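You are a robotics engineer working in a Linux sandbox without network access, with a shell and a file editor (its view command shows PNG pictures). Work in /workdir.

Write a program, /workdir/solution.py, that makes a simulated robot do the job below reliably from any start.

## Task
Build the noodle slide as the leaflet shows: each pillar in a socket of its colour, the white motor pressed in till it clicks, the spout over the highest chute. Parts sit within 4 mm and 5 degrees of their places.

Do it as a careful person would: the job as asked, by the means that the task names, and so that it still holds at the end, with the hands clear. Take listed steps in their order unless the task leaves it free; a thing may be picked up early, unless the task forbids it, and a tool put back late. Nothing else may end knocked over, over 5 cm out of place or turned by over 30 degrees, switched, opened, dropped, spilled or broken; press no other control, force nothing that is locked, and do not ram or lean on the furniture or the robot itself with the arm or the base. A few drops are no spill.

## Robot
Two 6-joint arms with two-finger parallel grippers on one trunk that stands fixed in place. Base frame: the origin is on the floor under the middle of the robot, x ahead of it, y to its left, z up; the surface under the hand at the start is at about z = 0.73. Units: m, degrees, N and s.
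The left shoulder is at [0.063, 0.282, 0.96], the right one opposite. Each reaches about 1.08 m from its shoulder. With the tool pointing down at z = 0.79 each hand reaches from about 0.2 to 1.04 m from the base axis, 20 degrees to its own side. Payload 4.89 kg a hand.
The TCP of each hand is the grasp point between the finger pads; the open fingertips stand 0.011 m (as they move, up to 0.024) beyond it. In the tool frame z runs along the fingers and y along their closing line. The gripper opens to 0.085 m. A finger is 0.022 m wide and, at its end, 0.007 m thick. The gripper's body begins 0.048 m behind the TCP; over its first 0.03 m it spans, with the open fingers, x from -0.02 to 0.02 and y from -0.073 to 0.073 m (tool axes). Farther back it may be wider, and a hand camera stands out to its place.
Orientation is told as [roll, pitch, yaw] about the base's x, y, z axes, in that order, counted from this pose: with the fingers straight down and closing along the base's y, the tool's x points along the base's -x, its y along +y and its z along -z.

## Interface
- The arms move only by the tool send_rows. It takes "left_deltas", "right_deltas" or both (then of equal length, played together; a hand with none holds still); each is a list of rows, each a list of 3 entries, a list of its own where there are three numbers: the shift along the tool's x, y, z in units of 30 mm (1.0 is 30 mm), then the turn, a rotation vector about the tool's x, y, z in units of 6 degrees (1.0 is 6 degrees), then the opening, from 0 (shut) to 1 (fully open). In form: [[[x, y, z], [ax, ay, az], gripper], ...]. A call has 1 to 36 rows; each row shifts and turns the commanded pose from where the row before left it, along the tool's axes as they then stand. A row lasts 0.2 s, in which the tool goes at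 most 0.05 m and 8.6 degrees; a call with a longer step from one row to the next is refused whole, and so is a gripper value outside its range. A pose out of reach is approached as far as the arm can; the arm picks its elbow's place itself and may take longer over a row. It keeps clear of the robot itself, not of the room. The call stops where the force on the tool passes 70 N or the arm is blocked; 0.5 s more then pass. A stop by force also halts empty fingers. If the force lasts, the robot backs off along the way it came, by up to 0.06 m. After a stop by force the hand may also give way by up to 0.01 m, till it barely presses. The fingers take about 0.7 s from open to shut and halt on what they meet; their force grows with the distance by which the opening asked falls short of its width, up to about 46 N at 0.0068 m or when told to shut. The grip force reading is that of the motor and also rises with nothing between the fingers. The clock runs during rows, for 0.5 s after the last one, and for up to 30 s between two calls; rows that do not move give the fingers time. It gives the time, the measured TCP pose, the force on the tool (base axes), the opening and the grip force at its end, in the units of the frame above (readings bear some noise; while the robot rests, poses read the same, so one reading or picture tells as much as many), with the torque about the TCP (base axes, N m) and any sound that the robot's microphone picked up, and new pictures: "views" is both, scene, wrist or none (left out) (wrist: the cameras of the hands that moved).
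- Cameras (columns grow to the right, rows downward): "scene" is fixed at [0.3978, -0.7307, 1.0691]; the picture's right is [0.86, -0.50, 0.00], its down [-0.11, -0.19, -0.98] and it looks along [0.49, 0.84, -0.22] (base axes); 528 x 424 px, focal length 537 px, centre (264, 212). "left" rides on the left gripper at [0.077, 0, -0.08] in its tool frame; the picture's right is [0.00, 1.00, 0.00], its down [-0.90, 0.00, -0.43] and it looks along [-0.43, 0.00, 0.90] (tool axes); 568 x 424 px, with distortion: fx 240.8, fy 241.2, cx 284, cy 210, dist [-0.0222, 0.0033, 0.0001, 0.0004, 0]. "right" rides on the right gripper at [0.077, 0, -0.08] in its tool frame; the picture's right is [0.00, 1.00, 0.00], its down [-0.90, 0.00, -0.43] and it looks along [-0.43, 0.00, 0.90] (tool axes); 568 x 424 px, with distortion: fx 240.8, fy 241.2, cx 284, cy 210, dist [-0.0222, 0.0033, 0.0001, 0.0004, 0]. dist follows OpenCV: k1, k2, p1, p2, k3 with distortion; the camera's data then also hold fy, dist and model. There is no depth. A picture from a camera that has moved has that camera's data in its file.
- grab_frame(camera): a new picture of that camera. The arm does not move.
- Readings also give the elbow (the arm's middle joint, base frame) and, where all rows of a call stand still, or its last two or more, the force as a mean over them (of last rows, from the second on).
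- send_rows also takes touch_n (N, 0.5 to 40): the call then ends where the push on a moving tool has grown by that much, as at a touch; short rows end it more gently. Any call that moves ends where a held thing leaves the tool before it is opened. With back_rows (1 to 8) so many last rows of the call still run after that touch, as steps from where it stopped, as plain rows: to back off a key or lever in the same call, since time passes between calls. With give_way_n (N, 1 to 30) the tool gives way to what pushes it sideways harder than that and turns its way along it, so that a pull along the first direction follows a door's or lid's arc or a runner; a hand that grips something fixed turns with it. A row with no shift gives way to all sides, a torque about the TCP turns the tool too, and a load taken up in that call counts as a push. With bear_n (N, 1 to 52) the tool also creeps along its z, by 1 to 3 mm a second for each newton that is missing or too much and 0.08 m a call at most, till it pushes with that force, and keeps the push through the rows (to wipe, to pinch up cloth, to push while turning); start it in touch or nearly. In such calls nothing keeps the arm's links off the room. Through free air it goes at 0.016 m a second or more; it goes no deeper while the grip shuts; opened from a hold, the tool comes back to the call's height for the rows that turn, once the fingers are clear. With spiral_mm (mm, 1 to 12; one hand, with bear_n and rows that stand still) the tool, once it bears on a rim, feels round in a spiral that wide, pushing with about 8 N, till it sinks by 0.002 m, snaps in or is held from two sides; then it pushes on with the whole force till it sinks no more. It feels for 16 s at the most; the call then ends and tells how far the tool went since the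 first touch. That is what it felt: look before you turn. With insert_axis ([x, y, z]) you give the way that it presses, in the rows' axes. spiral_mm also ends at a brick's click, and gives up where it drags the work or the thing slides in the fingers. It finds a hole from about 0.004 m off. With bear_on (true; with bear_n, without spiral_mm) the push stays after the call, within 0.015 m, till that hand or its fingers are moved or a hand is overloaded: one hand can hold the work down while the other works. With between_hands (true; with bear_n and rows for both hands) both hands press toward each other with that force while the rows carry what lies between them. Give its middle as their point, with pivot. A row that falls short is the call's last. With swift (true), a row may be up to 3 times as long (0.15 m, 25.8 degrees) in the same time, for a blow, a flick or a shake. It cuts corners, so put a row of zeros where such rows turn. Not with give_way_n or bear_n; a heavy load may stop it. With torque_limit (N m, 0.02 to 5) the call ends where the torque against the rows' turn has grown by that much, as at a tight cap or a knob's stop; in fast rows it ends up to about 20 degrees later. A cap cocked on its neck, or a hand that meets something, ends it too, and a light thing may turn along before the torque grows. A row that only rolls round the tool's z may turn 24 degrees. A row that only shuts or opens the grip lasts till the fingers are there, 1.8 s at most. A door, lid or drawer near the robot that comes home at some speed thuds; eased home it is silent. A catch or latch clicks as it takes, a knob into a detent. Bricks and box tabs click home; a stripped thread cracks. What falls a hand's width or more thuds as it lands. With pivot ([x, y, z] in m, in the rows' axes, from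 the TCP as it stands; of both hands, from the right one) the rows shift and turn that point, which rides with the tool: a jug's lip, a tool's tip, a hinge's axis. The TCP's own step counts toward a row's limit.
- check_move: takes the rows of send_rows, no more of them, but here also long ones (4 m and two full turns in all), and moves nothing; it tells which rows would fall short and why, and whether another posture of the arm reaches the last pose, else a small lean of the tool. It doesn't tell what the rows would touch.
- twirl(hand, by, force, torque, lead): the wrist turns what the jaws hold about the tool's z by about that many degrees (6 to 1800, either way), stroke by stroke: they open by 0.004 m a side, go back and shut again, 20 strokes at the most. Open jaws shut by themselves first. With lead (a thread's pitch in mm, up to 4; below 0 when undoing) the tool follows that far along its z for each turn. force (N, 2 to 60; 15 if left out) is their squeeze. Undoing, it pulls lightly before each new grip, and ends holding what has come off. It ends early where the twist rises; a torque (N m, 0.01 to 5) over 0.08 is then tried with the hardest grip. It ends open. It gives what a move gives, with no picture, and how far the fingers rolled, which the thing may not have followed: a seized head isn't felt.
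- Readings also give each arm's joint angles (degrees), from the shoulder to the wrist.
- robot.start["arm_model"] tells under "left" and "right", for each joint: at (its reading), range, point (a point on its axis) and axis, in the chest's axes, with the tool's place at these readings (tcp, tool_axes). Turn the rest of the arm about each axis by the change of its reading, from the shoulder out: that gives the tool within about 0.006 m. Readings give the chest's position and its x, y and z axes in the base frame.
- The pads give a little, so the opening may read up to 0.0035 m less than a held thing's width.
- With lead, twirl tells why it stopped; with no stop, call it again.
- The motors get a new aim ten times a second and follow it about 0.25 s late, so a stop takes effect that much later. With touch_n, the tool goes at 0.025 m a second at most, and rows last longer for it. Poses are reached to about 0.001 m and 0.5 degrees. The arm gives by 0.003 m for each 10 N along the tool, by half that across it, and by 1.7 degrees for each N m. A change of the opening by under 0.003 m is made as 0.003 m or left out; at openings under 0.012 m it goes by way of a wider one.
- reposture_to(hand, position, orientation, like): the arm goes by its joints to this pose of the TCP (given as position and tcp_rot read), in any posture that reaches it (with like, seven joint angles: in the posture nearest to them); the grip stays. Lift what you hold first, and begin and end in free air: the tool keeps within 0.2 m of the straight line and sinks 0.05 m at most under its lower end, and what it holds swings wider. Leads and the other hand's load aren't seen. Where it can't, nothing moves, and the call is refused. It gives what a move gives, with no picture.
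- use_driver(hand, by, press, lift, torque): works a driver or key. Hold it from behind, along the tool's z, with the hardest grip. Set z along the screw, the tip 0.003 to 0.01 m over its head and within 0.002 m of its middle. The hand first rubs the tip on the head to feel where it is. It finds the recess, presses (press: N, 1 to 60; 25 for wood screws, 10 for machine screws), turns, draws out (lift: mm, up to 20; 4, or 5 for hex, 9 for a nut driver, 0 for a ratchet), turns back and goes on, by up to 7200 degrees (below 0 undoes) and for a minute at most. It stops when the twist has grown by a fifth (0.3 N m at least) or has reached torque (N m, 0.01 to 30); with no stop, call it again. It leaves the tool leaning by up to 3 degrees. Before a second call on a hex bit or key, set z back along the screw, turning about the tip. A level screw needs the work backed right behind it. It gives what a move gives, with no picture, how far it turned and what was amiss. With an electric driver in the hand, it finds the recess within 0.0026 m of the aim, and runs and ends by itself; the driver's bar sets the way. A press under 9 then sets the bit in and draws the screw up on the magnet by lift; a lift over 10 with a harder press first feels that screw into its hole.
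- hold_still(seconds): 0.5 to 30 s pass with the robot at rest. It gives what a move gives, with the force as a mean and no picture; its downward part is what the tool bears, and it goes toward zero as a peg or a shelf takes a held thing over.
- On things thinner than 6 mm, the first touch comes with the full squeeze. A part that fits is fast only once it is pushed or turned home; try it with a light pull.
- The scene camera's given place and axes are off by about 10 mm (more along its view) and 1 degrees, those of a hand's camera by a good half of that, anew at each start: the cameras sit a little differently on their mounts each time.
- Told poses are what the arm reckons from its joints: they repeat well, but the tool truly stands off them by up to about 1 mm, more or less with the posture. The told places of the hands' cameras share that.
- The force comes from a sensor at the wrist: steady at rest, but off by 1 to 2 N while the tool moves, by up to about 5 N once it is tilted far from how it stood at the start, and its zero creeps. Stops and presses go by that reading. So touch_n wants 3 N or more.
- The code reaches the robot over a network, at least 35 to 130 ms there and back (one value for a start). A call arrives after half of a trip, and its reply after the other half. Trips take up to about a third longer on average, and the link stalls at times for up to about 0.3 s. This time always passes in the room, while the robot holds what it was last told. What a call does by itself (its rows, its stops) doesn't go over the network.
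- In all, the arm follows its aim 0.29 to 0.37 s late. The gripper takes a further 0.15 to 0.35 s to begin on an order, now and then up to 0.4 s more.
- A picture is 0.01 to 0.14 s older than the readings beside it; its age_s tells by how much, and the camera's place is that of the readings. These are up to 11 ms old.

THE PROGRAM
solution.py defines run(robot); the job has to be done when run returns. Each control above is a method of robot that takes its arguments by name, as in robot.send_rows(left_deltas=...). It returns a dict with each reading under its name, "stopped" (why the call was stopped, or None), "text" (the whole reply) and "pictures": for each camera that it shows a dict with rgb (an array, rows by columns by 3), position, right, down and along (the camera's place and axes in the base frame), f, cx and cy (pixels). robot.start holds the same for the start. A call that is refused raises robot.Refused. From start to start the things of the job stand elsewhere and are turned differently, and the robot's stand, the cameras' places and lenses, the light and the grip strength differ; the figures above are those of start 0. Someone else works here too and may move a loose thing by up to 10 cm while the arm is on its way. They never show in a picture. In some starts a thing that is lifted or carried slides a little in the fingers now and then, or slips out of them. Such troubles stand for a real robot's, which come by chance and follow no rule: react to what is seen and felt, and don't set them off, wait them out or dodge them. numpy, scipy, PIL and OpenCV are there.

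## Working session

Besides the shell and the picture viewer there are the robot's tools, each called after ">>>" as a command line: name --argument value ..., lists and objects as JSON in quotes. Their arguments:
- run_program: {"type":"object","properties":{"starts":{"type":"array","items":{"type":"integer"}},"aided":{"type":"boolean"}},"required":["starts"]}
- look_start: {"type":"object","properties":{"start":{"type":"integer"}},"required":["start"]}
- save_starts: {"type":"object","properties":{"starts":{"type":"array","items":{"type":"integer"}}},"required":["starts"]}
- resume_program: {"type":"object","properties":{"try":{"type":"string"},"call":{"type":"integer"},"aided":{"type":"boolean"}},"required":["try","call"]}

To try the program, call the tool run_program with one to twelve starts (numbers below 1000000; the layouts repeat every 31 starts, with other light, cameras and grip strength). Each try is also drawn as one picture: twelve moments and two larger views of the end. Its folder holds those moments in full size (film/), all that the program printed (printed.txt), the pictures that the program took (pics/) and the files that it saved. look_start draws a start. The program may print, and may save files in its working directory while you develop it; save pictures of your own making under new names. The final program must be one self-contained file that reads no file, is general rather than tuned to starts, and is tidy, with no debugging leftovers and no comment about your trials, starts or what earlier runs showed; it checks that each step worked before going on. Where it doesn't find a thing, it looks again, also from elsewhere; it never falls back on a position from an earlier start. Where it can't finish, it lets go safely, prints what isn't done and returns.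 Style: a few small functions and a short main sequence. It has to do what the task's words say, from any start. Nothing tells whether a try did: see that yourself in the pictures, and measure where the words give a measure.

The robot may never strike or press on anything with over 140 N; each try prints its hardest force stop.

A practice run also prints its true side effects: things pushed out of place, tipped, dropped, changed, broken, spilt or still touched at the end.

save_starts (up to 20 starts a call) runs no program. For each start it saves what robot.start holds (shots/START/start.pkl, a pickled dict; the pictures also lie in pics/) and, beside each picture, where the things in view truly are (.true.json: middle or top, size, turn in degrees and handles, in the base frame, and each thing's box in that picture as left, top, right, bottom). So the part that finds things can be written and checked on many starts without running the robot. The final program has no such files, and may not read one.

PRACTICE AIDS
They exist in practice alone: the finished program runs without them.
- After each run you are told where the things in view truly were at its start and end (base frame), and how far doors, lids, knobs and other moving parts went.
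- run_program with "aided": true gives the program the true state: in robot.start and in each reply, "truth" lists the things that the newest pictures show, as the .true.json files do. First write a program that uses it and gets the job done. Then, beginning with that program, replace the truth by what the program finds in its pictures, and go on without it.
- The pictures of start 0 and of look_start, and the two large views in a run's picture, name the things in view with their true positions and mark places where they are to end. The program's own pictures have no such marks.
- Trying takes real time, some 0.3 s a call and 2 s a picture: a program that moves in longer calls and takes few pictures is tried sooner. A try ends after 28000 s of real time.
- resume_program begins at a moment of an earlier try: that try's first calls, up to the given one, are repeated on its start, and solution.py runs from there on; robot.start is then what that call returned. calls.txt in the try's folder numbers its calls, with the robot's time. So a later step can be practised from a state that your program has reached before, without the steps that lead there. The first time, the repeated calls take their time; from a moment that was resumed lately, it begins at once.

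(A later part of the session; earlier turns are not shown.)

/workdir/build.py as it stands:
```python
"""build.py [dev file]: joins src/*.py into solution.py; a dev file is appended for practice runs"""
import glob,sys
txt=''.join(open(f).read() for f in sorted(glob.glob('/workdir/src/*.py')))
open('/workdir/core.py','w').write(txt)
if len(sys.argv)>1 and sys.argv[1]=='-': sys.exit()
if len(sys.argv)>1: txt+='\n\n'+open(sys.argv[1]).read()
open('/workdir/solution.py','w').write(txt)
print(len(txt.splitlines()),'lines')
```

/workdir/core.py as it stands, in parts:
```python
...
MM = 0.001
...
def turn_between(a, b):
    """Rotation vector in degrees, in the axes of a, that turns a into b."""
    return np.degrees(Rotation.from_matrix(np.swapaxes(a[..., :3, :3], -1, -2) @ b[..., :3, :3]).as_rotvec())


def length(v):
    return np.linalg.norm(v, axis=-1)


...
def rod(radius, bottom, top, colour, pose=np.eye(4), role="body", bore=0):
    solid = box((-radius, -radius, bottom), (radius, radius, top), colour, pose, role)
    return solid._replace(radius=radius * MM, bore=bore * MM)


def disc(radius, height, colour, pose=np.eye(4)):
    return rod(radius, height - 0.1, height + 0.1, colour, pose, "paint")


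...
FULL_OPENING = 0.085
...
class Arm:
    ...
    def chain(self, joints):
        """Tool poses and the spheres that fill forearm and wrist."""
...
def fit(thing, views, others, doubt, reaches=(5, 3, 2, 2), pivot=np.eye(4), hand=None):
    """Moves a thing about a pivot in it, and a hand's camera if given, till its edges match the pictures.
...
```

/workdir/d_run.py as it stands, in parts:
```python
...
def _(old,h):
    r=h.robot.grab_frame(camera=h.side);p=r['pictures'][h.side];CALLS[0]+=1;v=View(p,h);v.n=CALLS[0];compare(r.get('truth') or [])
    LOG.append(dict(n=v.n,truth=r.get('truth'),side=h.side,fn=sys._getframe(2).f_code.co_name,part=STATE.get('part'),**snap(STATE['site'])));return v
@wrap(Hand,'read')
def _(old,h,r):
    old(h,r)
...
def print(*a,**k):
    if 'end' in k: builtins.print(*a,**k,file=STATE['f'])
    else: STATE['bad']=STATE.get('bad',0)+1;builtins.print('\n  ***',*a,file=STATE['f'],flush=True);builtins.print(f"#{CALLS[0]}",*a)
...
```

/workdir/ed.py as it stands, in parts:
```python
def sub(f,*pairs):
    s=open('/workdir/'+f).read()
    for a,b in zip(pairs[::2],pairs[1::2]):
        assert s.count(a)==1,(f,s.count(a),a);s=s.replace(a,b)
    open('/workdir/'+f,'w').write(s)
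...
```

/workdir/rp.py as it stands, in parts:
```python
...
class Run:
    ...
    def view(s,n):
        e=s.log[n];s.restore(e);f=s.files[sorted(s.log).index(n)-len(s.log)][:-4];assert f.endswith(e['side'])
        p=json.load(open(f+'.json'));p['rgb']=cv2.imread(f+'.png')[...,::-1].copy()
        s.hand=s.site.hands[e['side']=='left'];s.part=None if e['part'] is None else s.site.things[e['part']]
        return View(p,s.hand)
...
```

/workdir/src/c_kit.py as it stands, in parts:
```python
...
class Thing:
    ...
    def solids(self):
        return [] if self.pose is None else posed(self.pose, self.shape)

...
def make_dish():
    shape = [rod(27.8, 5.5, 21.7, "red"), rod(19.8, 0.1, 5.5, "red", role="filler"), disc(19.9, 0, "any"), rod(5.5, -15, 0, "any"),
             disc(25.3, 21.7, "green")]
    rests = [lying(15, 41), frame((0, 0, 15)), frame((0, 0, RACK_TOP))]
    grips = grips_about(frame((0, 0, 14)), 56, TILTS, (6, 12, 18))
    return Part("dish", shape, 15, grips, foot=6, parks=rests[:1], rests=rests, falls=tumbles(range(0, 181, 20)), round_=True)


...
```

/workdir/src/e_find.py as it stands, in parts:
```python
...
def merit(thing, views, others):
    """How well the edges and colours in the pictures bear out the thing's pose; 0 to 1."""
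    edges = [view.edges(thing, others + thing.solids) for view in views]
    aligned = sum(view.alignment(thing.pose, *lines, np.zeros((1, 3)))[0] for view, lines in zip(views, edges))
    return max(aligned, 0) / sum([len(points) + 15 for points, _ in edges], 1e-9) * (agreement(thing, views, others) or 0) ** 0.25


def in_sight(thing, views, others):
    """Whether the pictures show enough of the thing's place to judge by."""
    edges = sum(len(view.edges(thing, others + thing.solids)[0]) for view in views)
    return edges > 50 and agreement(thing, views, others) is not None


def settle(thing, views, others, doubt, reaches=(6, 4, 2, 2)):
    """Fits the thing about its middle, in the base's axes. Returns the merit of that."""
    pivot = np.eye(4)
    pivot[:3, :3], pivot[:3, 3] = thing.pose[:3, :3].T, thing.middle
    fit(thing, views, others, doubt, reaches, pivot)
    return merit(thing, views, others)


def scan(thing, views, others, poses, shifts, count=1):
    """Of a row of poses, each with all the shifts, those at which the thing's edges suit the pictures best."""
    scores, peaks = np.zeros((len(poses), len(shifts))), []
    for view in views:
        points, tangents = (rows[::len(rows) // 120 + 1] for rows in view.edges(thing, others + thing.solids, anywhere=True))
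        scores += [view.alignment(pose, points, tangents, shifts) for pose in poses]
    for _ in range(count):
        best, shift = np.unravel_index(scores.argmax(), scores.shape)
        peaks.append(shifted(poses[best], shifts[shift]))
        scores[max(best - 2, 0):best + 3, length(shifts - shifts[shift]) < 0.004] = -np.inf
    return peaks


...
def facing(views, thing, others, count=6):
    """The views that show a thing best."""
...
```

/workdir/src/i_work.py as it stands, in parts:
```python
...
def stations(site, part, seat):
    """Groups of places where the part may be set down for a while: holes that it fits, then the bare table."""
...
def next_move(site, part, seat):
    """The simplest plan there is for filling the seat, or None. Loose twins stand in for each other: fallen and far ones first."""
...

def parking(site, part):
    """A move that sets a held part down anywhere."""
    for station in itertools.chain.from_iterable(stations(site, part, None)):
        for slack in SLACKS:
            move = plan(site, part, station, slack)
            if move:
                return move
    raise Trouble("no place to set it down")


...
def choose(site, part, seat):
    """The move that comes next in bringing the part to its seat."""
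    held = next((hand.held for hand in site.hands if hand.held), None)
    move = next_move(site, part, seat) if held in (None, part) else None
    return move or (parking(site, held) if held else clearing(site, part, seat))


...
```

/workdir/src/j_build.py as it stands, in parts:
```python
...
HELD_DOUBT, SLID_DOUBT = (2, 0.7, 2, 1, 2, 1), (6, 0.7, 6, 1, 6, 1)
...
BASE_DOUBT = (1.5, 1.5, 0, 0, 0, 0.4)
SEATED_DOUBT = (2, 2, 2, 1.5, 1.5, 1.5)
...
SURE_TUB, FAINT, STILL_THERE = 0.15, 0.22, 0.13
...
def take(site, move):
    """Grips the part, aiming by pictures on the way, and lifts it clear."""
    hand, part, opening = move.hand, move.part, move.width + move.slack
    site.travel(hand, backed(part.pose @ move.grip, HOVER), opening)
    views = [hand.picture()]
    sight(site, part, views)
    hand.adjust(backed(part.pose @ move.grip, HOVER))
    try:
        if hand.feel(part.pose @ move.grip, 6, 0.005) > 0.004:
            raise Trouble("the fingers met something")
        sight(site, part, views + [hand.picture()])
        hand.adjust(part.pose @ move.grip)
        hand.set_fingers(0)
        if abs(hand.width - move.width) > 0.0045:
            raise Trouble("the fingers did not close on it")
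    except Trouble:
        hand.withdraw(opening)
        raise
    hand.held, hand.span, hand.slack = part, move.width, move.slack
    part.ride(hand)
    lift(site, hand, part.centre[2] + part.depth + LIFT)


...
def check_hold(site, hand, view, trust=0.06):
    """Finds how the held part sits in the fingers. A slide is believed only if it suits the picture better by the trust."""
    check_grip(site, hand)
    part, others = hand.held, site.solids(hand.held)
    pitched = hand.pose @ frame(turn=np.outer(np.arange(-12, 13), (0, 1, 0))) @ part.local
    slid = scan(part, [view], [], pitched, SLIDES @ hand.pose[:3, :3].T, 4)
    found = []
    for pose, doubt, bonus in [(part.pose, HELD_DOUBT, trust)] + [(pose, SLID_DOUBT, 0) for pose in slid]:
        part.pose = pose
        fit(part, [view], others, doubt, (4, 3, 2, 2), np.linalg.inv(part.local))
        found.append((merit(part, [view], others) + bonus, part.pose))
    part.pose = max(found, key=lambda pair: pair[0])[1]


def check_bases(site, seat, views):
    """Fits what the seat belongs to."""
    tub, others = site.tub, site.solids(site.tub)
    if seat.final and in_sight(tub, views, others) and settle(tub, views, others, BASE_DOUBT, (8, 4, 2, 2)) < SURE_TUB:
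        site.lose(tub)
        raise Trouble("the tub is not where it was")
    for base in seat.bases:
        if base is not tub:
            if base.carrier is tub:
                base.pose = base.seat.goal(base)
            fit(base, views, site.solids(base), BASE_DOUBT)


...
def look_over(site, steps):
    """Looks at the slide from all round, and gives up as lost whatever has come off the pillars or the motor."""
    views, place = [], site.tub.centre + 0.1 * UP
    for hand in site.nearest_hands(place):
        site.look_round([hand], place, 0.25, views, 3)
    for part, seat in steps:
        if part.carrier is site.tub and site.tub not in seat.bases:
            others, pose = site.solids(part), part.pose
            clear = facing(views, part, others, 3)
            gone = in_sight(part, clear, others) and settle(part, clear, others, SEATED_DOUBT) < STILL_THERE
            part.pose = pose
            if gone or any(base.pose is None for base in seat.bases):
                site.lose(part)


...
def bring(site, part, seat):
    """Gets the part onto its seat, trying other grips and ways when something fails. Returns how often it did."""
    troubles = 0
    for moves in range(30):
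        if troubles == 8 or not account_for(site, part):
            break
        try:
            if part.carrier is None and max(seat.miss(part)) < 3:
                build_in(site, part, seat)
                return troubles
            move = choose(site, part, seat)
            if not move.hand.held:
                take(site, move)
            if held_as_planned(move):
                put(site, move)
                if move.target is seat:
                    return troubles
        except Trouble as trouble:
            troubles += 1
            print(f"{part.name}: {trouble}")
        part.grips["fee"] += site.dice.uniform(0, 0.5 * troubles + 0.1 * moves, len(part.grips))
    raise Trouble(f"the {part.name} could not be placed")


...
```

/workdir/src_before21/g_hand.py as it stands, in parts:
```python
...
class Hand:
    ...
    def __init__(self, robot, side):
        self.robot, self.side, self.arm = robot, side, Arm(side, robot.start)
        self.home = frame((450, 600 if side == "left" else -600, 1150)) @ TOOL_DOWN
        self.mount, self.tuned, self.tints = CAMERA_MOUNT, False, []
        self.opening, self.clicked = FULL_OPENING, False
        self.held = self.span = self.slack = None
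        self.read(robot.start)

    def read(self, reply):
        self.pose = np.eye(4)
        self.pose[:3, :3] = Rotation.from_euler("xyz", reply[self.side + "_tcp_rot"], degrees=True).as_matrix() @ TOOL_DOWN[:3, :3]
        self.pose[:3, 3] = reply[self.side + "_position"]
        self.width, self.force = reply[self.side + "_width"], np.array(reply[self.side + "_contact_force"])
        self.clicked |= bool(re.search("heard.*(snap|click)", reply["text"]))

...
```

View /workdir/v/a.png

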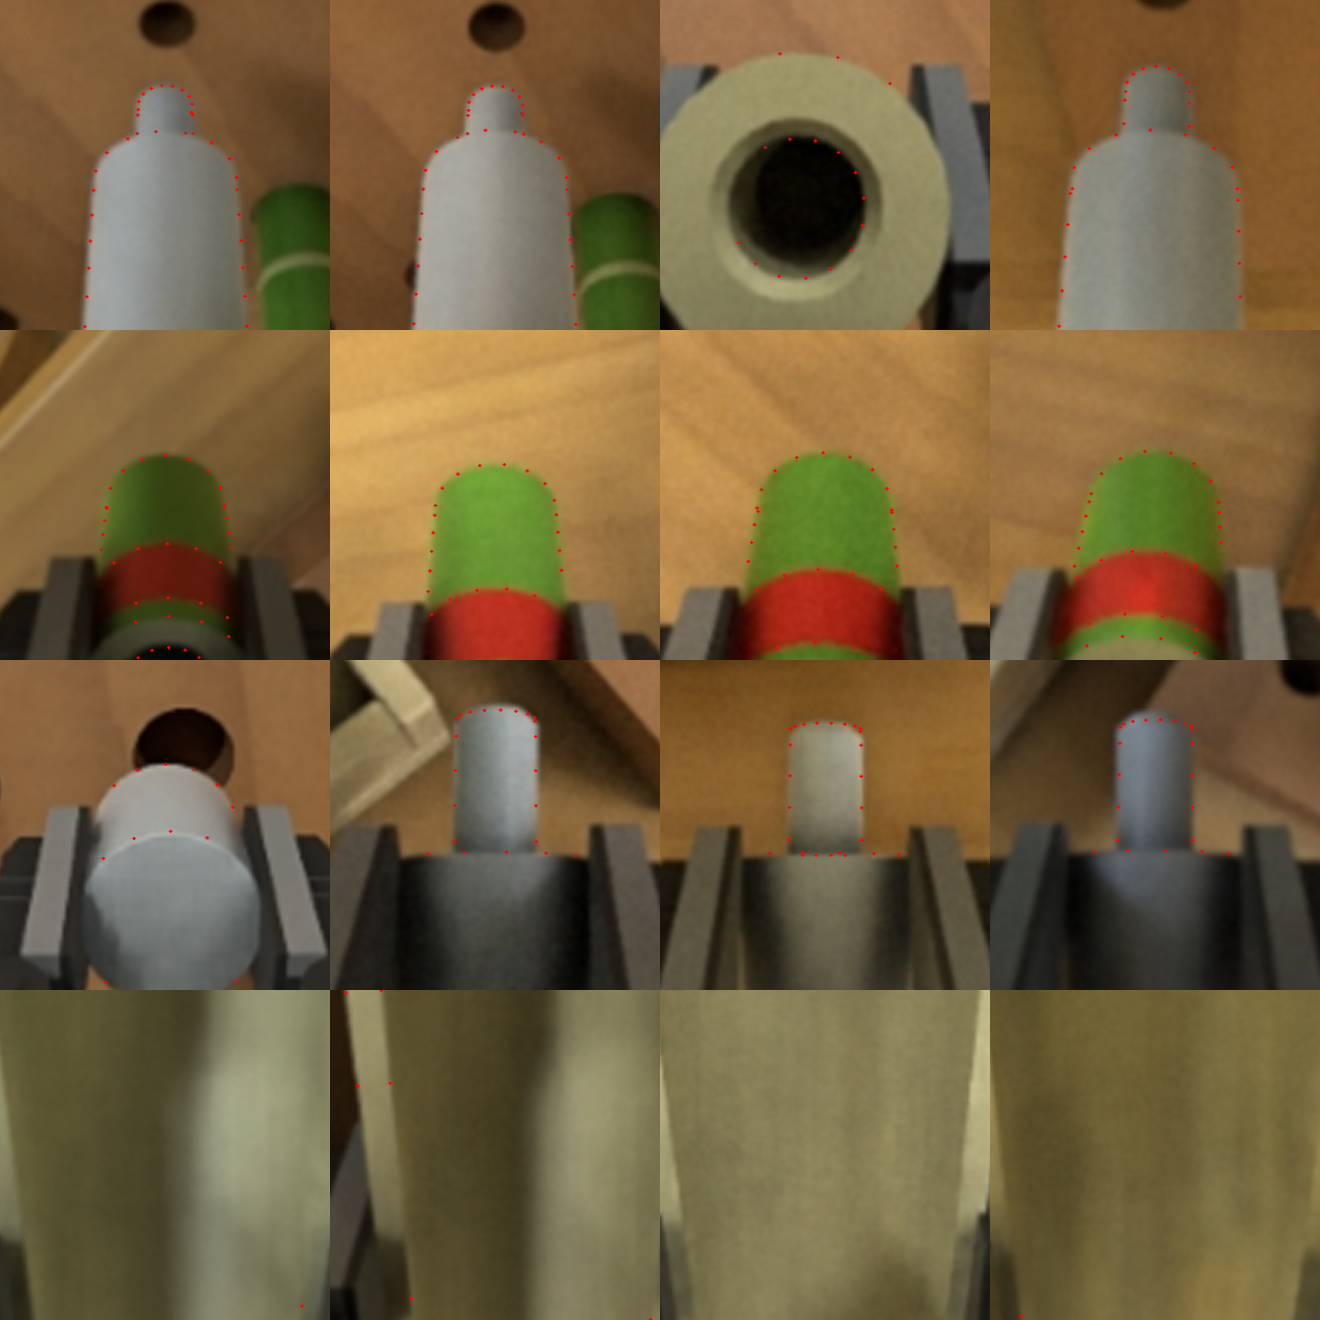

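```bash
cd /workdir; cat > /tmp/e1.py <<'E'
from ed import *
sub('src/c_kit.py','''disc(19.9, 0, "any"), rod(5.5, -15, 0, "any"),
             disc(25.3, 21.7, "green")]''','''disc(19.9, 0, "any"), disc(25.3, 21.7, "green"),
             rod(5.5, -12.8, 0, "any"), rod(3, -15, -12.8, "any", role="filler")]''')
sub('src/j_build.py','''    """Finds how the held part sits in the fingers. A slide is believed only if it suits the picture better by the trust."""''',
'''    """Finds how the held part sits in the fingers.

    A slide is believed only if it suits the picture better by the trust, and by more if it goes sideways instead of down."""''',
'''    found = []
    for pose, doubt, bonus in [(part.pose, HELD_DOUBT, trust)] + [(pose, SLID_DOUBT, 0) for pose in slid]:
        part.pose = pose
        fit(part, [view], others, doubt, (4, 3, 2, 2), np.linalg.inv(part.local))
        found.append((merit(part, [view], others) + bonus, part.pose))
''','''    found, gripped = [], np.linalg.inv(part.local)[:, 3]
    for pose, doubt, bonus in [(part.pose, HELD_DOUBT, trust)] + [(pose, SLID_DOUBT, 0) for pose in slid]:
        part.pose = pose
        fit(part, [view], others, doubt, (4, 3, 2, 2), np.linalg.inv(part.local))
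        sideways = length((part.pose @ gripped)[:2] - hand.pose[:2, 3]) / MM
        found.append((merit(part, [view], others) + bonus - np.clip(0.025 * (sideways - 1.5), 0, 0.16), part.pose))
''',
'''    tub, others = site.tub, site.solids(site.tub)
    if seat.final and in_sight(tub, views, others) and settle(tub, views, others, BASE_DOUBT, (8, 4, 2, 2)) < SURE_TUB:
''','''    tub = site.tub
    if seat.final and belied(tub, views, site.solids(tub), BASE_DOUBT, SURE_TUB):
''',
'''            clear = facing(views, part, others, 3)
            gone = in_sight(part, clear, others) and settle(part, clear, others, SEATED_DOUBT) < STILL_THERE
''','''            gone = belied(part, facing(views, part, others, 3), others, SEATED_DOUBT, STILL_THERE)
''',
'''    hand.held, hand.span, hand.slack = part, move.width, move.slack
''','''    hand.held, hand.span, hand.slack, hand.fumbles = part, move.width, move.slack, 0
''',
'''            troubles += 1
            print(f"{part.name}: {trouble}")
''','''            troubles += 1
            for hand in site.hands:
                hand.fumbles += 1
            print(f"{part.name}: {trouble}")
''')
sub('src/g_hand.py','''        self.opening, self.clicked = FULL_OPENING, False
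''','''        self.opening, self.clicked, self.fumbles = FULL_OPENING, False, 0
''')
sub('src/e_find.py','''def scan(thing,''','''def belied(thing, views, others, doubt, least):
    """Fits the thing to the pictures if they show its place, and tells whether they speak against it."""
    return in_sight(thing, views, others) and settle(thing, views, others, doubt, (8, 4, 2, 2)) < least and in_sight(thing, views, others)


def scan(thing,''')
sub('src/i_work.py','''def parking(site, part):
    """A move that sets a held part down anywhere."""
    for station in itertools.chain.from_iterable(stations(site, part, None)):
''','''def parking(site, part):
    """A move that sets a held part down anywhere; on the bare table if its grip has failed again and again."""
    for station in itertools.chain.from_iterable(itertools.islice(stations(site, part, None), int(part.carrier.fumbles > 2), None)):
''','''    """The move that comes next in bringing the part to its seat."""
    held = next((hand.held for hand in site.hands if hand.held), None)
    move = next_move(site, part, seat) if held in (None, part) else None
''','''    """The move that comes next in bringing the part to its seat. A grip that has failed twice is given up."""
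    held = next((hand.held for hand in site.hands if hand.held), None)
    move = next_move(site, part, seat) if held is None or (held is part and held.carrier.fumbles < 2) else None
''')
sub('d_run.py',"fn=sys._getframe(2).f_code.co_name\n    if fn in('sight'","fn=sys._getframe(2).f_code.co_name\n    if fn=='belied': fn=sys._getframe(3).f_code.co_name\n    if fn in('sight'")
E
cp /tmp/e1.py e_tmp.py; python e_tmp.py; rm e_tmp.py; python build.py d_run.py
cat > t69.py <<'E'
"""replay all hold checks that slid"""
from rp import *
import re,os
for d in sorted(glob.glob('runs/02[1-3]_*')):
    txt=open(d+'/log.txt').read();ns=[int(n) for n in re.findall(r'SLID#(\d+)',txt)]
    if not ns: continue
    R=Run(os.path.basename(d))
    for n in ns:
        v=R.view(n);t=R.hand.held
        if t is None: continue
        p0=t.pose;c0=t.centre;check_hold(R.site,R.hand,v)
        tr=[np.array(x['centre']) for x in R.log[n]['truth'] or [] if t.name.split()[0] in x['name']]
        tr=[x for x in tr if length(x-c0)<.04]
        print(d[5:],n,t.name[:6],'m %.2f'%merit(t,[v],R.site.solids(t)),(t.centre-c0)*1e3,'rot %.1f'%length(turn_between(p0,t.pose)),'' if not tr else 'err %.1f'%(length(t.centre-tr[0])*1e3),flush=True)
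E
python t69.py | sort -k3,3 -s
```

```text
1893 lines
021_start45 295 blue p m 0.65 [ -0.11  -0.21 -18.7 ] rot 0.4 err 1.6
021_start74 327 blue p m 0.67 [ -0.13   0.28 -27.64] rot 0.1 err 0.7
021_start74 329 blue p m 0.24 [  1.15 -21.75  -1.32] rot 12.5 err 3.7
021_start74 331 blue p m 0.24 [  7.06 -16.88  -4.07] rot 9.6 err 10.5
021_start74 334 blue p m 0.39 [ 0.82 -0.81  0.51] rot 0.9 err 11.7
022_start73 293 blue p m 0.61 [ -0.13  -0.44 -22.23] rot 0.3 err 1.7
021_start57 169 chute m 0.36 [ 0.38 -0.23 -3.01] rot 0.4 err 1.6
021_start59 250 chute m 0.49 [-0.02  1.74 -9.01] rot 6.3 err 0.9
021_start59 318 chute m 0.50 [-0.44 -0.08 -5.29] rot 1.8 err 1.2
022_start63 273 chute m 0.43 [-0.33  0.01 -4.54] rot 1.3 err 0.8
022_start71 218 chute m 0.47 [ 0.04  0.04 -3.57] rot 0.9 err 1.0
023_start136 330 chute m 0.42 [-0.12  0.01 -3.32] rot 0.6 err 0.4
023_start72 369 chute m 0.50 [ 0.12 -0.84 -3.28] rot 2.0 err 0.5
023_start75 394 chute m 0.40 [-0.12 -1.55 -4.04] rot 2.2 err 0.7
023_start96 149 chute m 0.43 [ 0.69  0.01 -6.42] rot 2.0 err 1.6
023_start96 352 chute m 0.54 [-0.11 -0.75 -3.68] rot 1.4 err 0.8
023_start85 575 dish m 0.69 [-0.55 -0.46  0.47] rot 0.1 
023_start85 589 dish m 0.62 [-2.9  -2.28  0.66] rot 0.7 
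023_start85 592 dish m 0.64 [-0.64 -0.47  0.16] rot 0.2 
023_start85 604 dish m 0.66 [ 2.93 -2.83  5.12] rot 1.6 
021_start45 71 motor m 0.53 [ 0.08  0.01 -5.53] rot 0.2 
022_start63 77 motor m 0.52 [ 0.06  0.34 -4.62] rot 1.6 
022_start71 71 motor m 0.67 [  0.11  -0.07 -13.78] rot 0.2 
021_start45 103 red pi m 0.48 [-0.93 -0.61  0.68] rot 0.7 err 1.3
021_start74 147 red pi m 0.52 [0.34 1.99 0.64] rot 2.6 err 1.6
023_start136 151 red pi m 0.48 [-0.3  -0.29  0.14] rot 0.4 err 1.7
023_start85 148 red pi m 0.53 [ 0.1  -0.57  0.64] rot 1.7 err 0.8
021_start57 444 riser m 0.47 [ 0.55 -0.11 -1.04] rot 2.2 err 2.3
021_start59 427 riser m 0.49 [ 0.02 -0.59 -0.03] rot 0.3 err 1.6
022_start63 361 riser m 0.60 [ -0.04  -0.1  -26.92] rot 0.5 err 1.4
022_start65 453 riser m 0.44 [-0.32 -0.33  0.68] rot 2.7 err 2.1
023_start72 432 riser m 0.59 [ 0.17  1.1  -3.5 ] rot 2.0 err 1.5
023_start75 440 riser m 0.49 [-0.06  0.72 -1.49] rot 3.0 err 2.4
021_start57 486 spout m 0.56 [-0.66 -1.35 -0.78] rot 2.4 
021_start74 480 spout m 0.44 [ 0.31 -0.38 -1.22] rot 3.4 
021_start92 659 spout m 0.47 [-0.05 -0.62  1.87] rot 2.1 
022_start70 486 spout m 0.28 [ 0.4   0.75 -0.17] rot 1.0 
022_start70 488 spout m 0.27 [ 0.07 -0.17  0.2 ] rot 0.7 
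023_start85 504 spout m 0.36 [-0.2   0.04  0.03] rot 0.3 
023_start85 507 spout m 0.27 [-0.42 -0.71  0.7 ] rot 0.8 
023_start85 530 spout m 0.45 [ 2.61 -1.9  -0.54] rot 3.3 
021_start74 265 white  m 0.66 [ -0.49   0.8  -19.24] rot 0.7 err 0.6
022_start63 248 white  m 0.64 [ -0.32   0.01 -17.22] rot 0.3 err 1.8
022_start105 199 yellow m 0.55 [ 0.16  0.54 -9.8 ] rot 0.5 err 0.8
022_start71 192 yellow m 0.63 [  0.2    0.1  -11.46] rot 0.4 err 1.1
022_start73 193 yellow m 0.58 [ -0.56   0.28 -28.22] rot 0.5 err 2.1
```

```bash
cd /workdir; sed -i 's/(sideways - 1.5), 0, 0.16)/(sideways - 1.5), 0, 0.1)/' src/j_build.py; python build.py d_run.py; cp solution.py keep_024.py; python t69.py | grep "start74 334\|dish\|red\|spout" | cut -c1-80
```

```text
1893 lines
021_start45 103 red pi m 0.48 [-0.93 -0.61  0.68] rot 0.7 err 1.3
021_start57 486 spout m 0.56 [-0.66 -1.35 -0.78] rot 2.4 
021_start74 147 red pi m 0.52 [0.34 1.99 0.64] rot 2.6 err 1.6
021_start74 334 blue p m 0.58 [ 1.25 -1.99 11.96] rot 9.7 err 0.8
021_start74 480 spout m 0.44 [ 0.31 -0.38 -1.22] rot 3.4 
021_start92 659 spout m 0.47 [-0.05 -0.62  1.87] rot 2.1 
022_start70 486 spout m 0.28 [ 0.4   0.75 -0.17] rot 1.0 
022_start70 488 spout m 0.27 [ 0.07 -0.17  0.2 ] rot 0.7 
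023_start136 151 red pi m 0.48 [-0.3  -0.29  0.14] rot 0.4 err 1.7
023_start85 148 red pi m 0.53 [ 0.1  -0.57  0.64] rot 1.7 err 0.8
023_start85 504 spout m 0.36 [-0.2   0.04  0.03] rot 0.3 
023_start85 507 spout m 0.27 [-0.42 -0.71  0.7 ] rot 0.8 
023_start85 530 spout m 0.45 [ 2.61 -1.9  -0.54] rot 3.3 
023_start85 575 dish m 0.69 [-0.55 -0.46  0.47] rot 0.1 
023_start85 589 dish m 0.62 [-2.9  -2.28  0.66] rot 0.7 
023_start85 592 dish m 0.64 [-0.64 -0.47  0.16] rot 0.2 
023_start85 604 dish m 0.66 [ 2.93 -2.83  5.12] rot 1.6 
```

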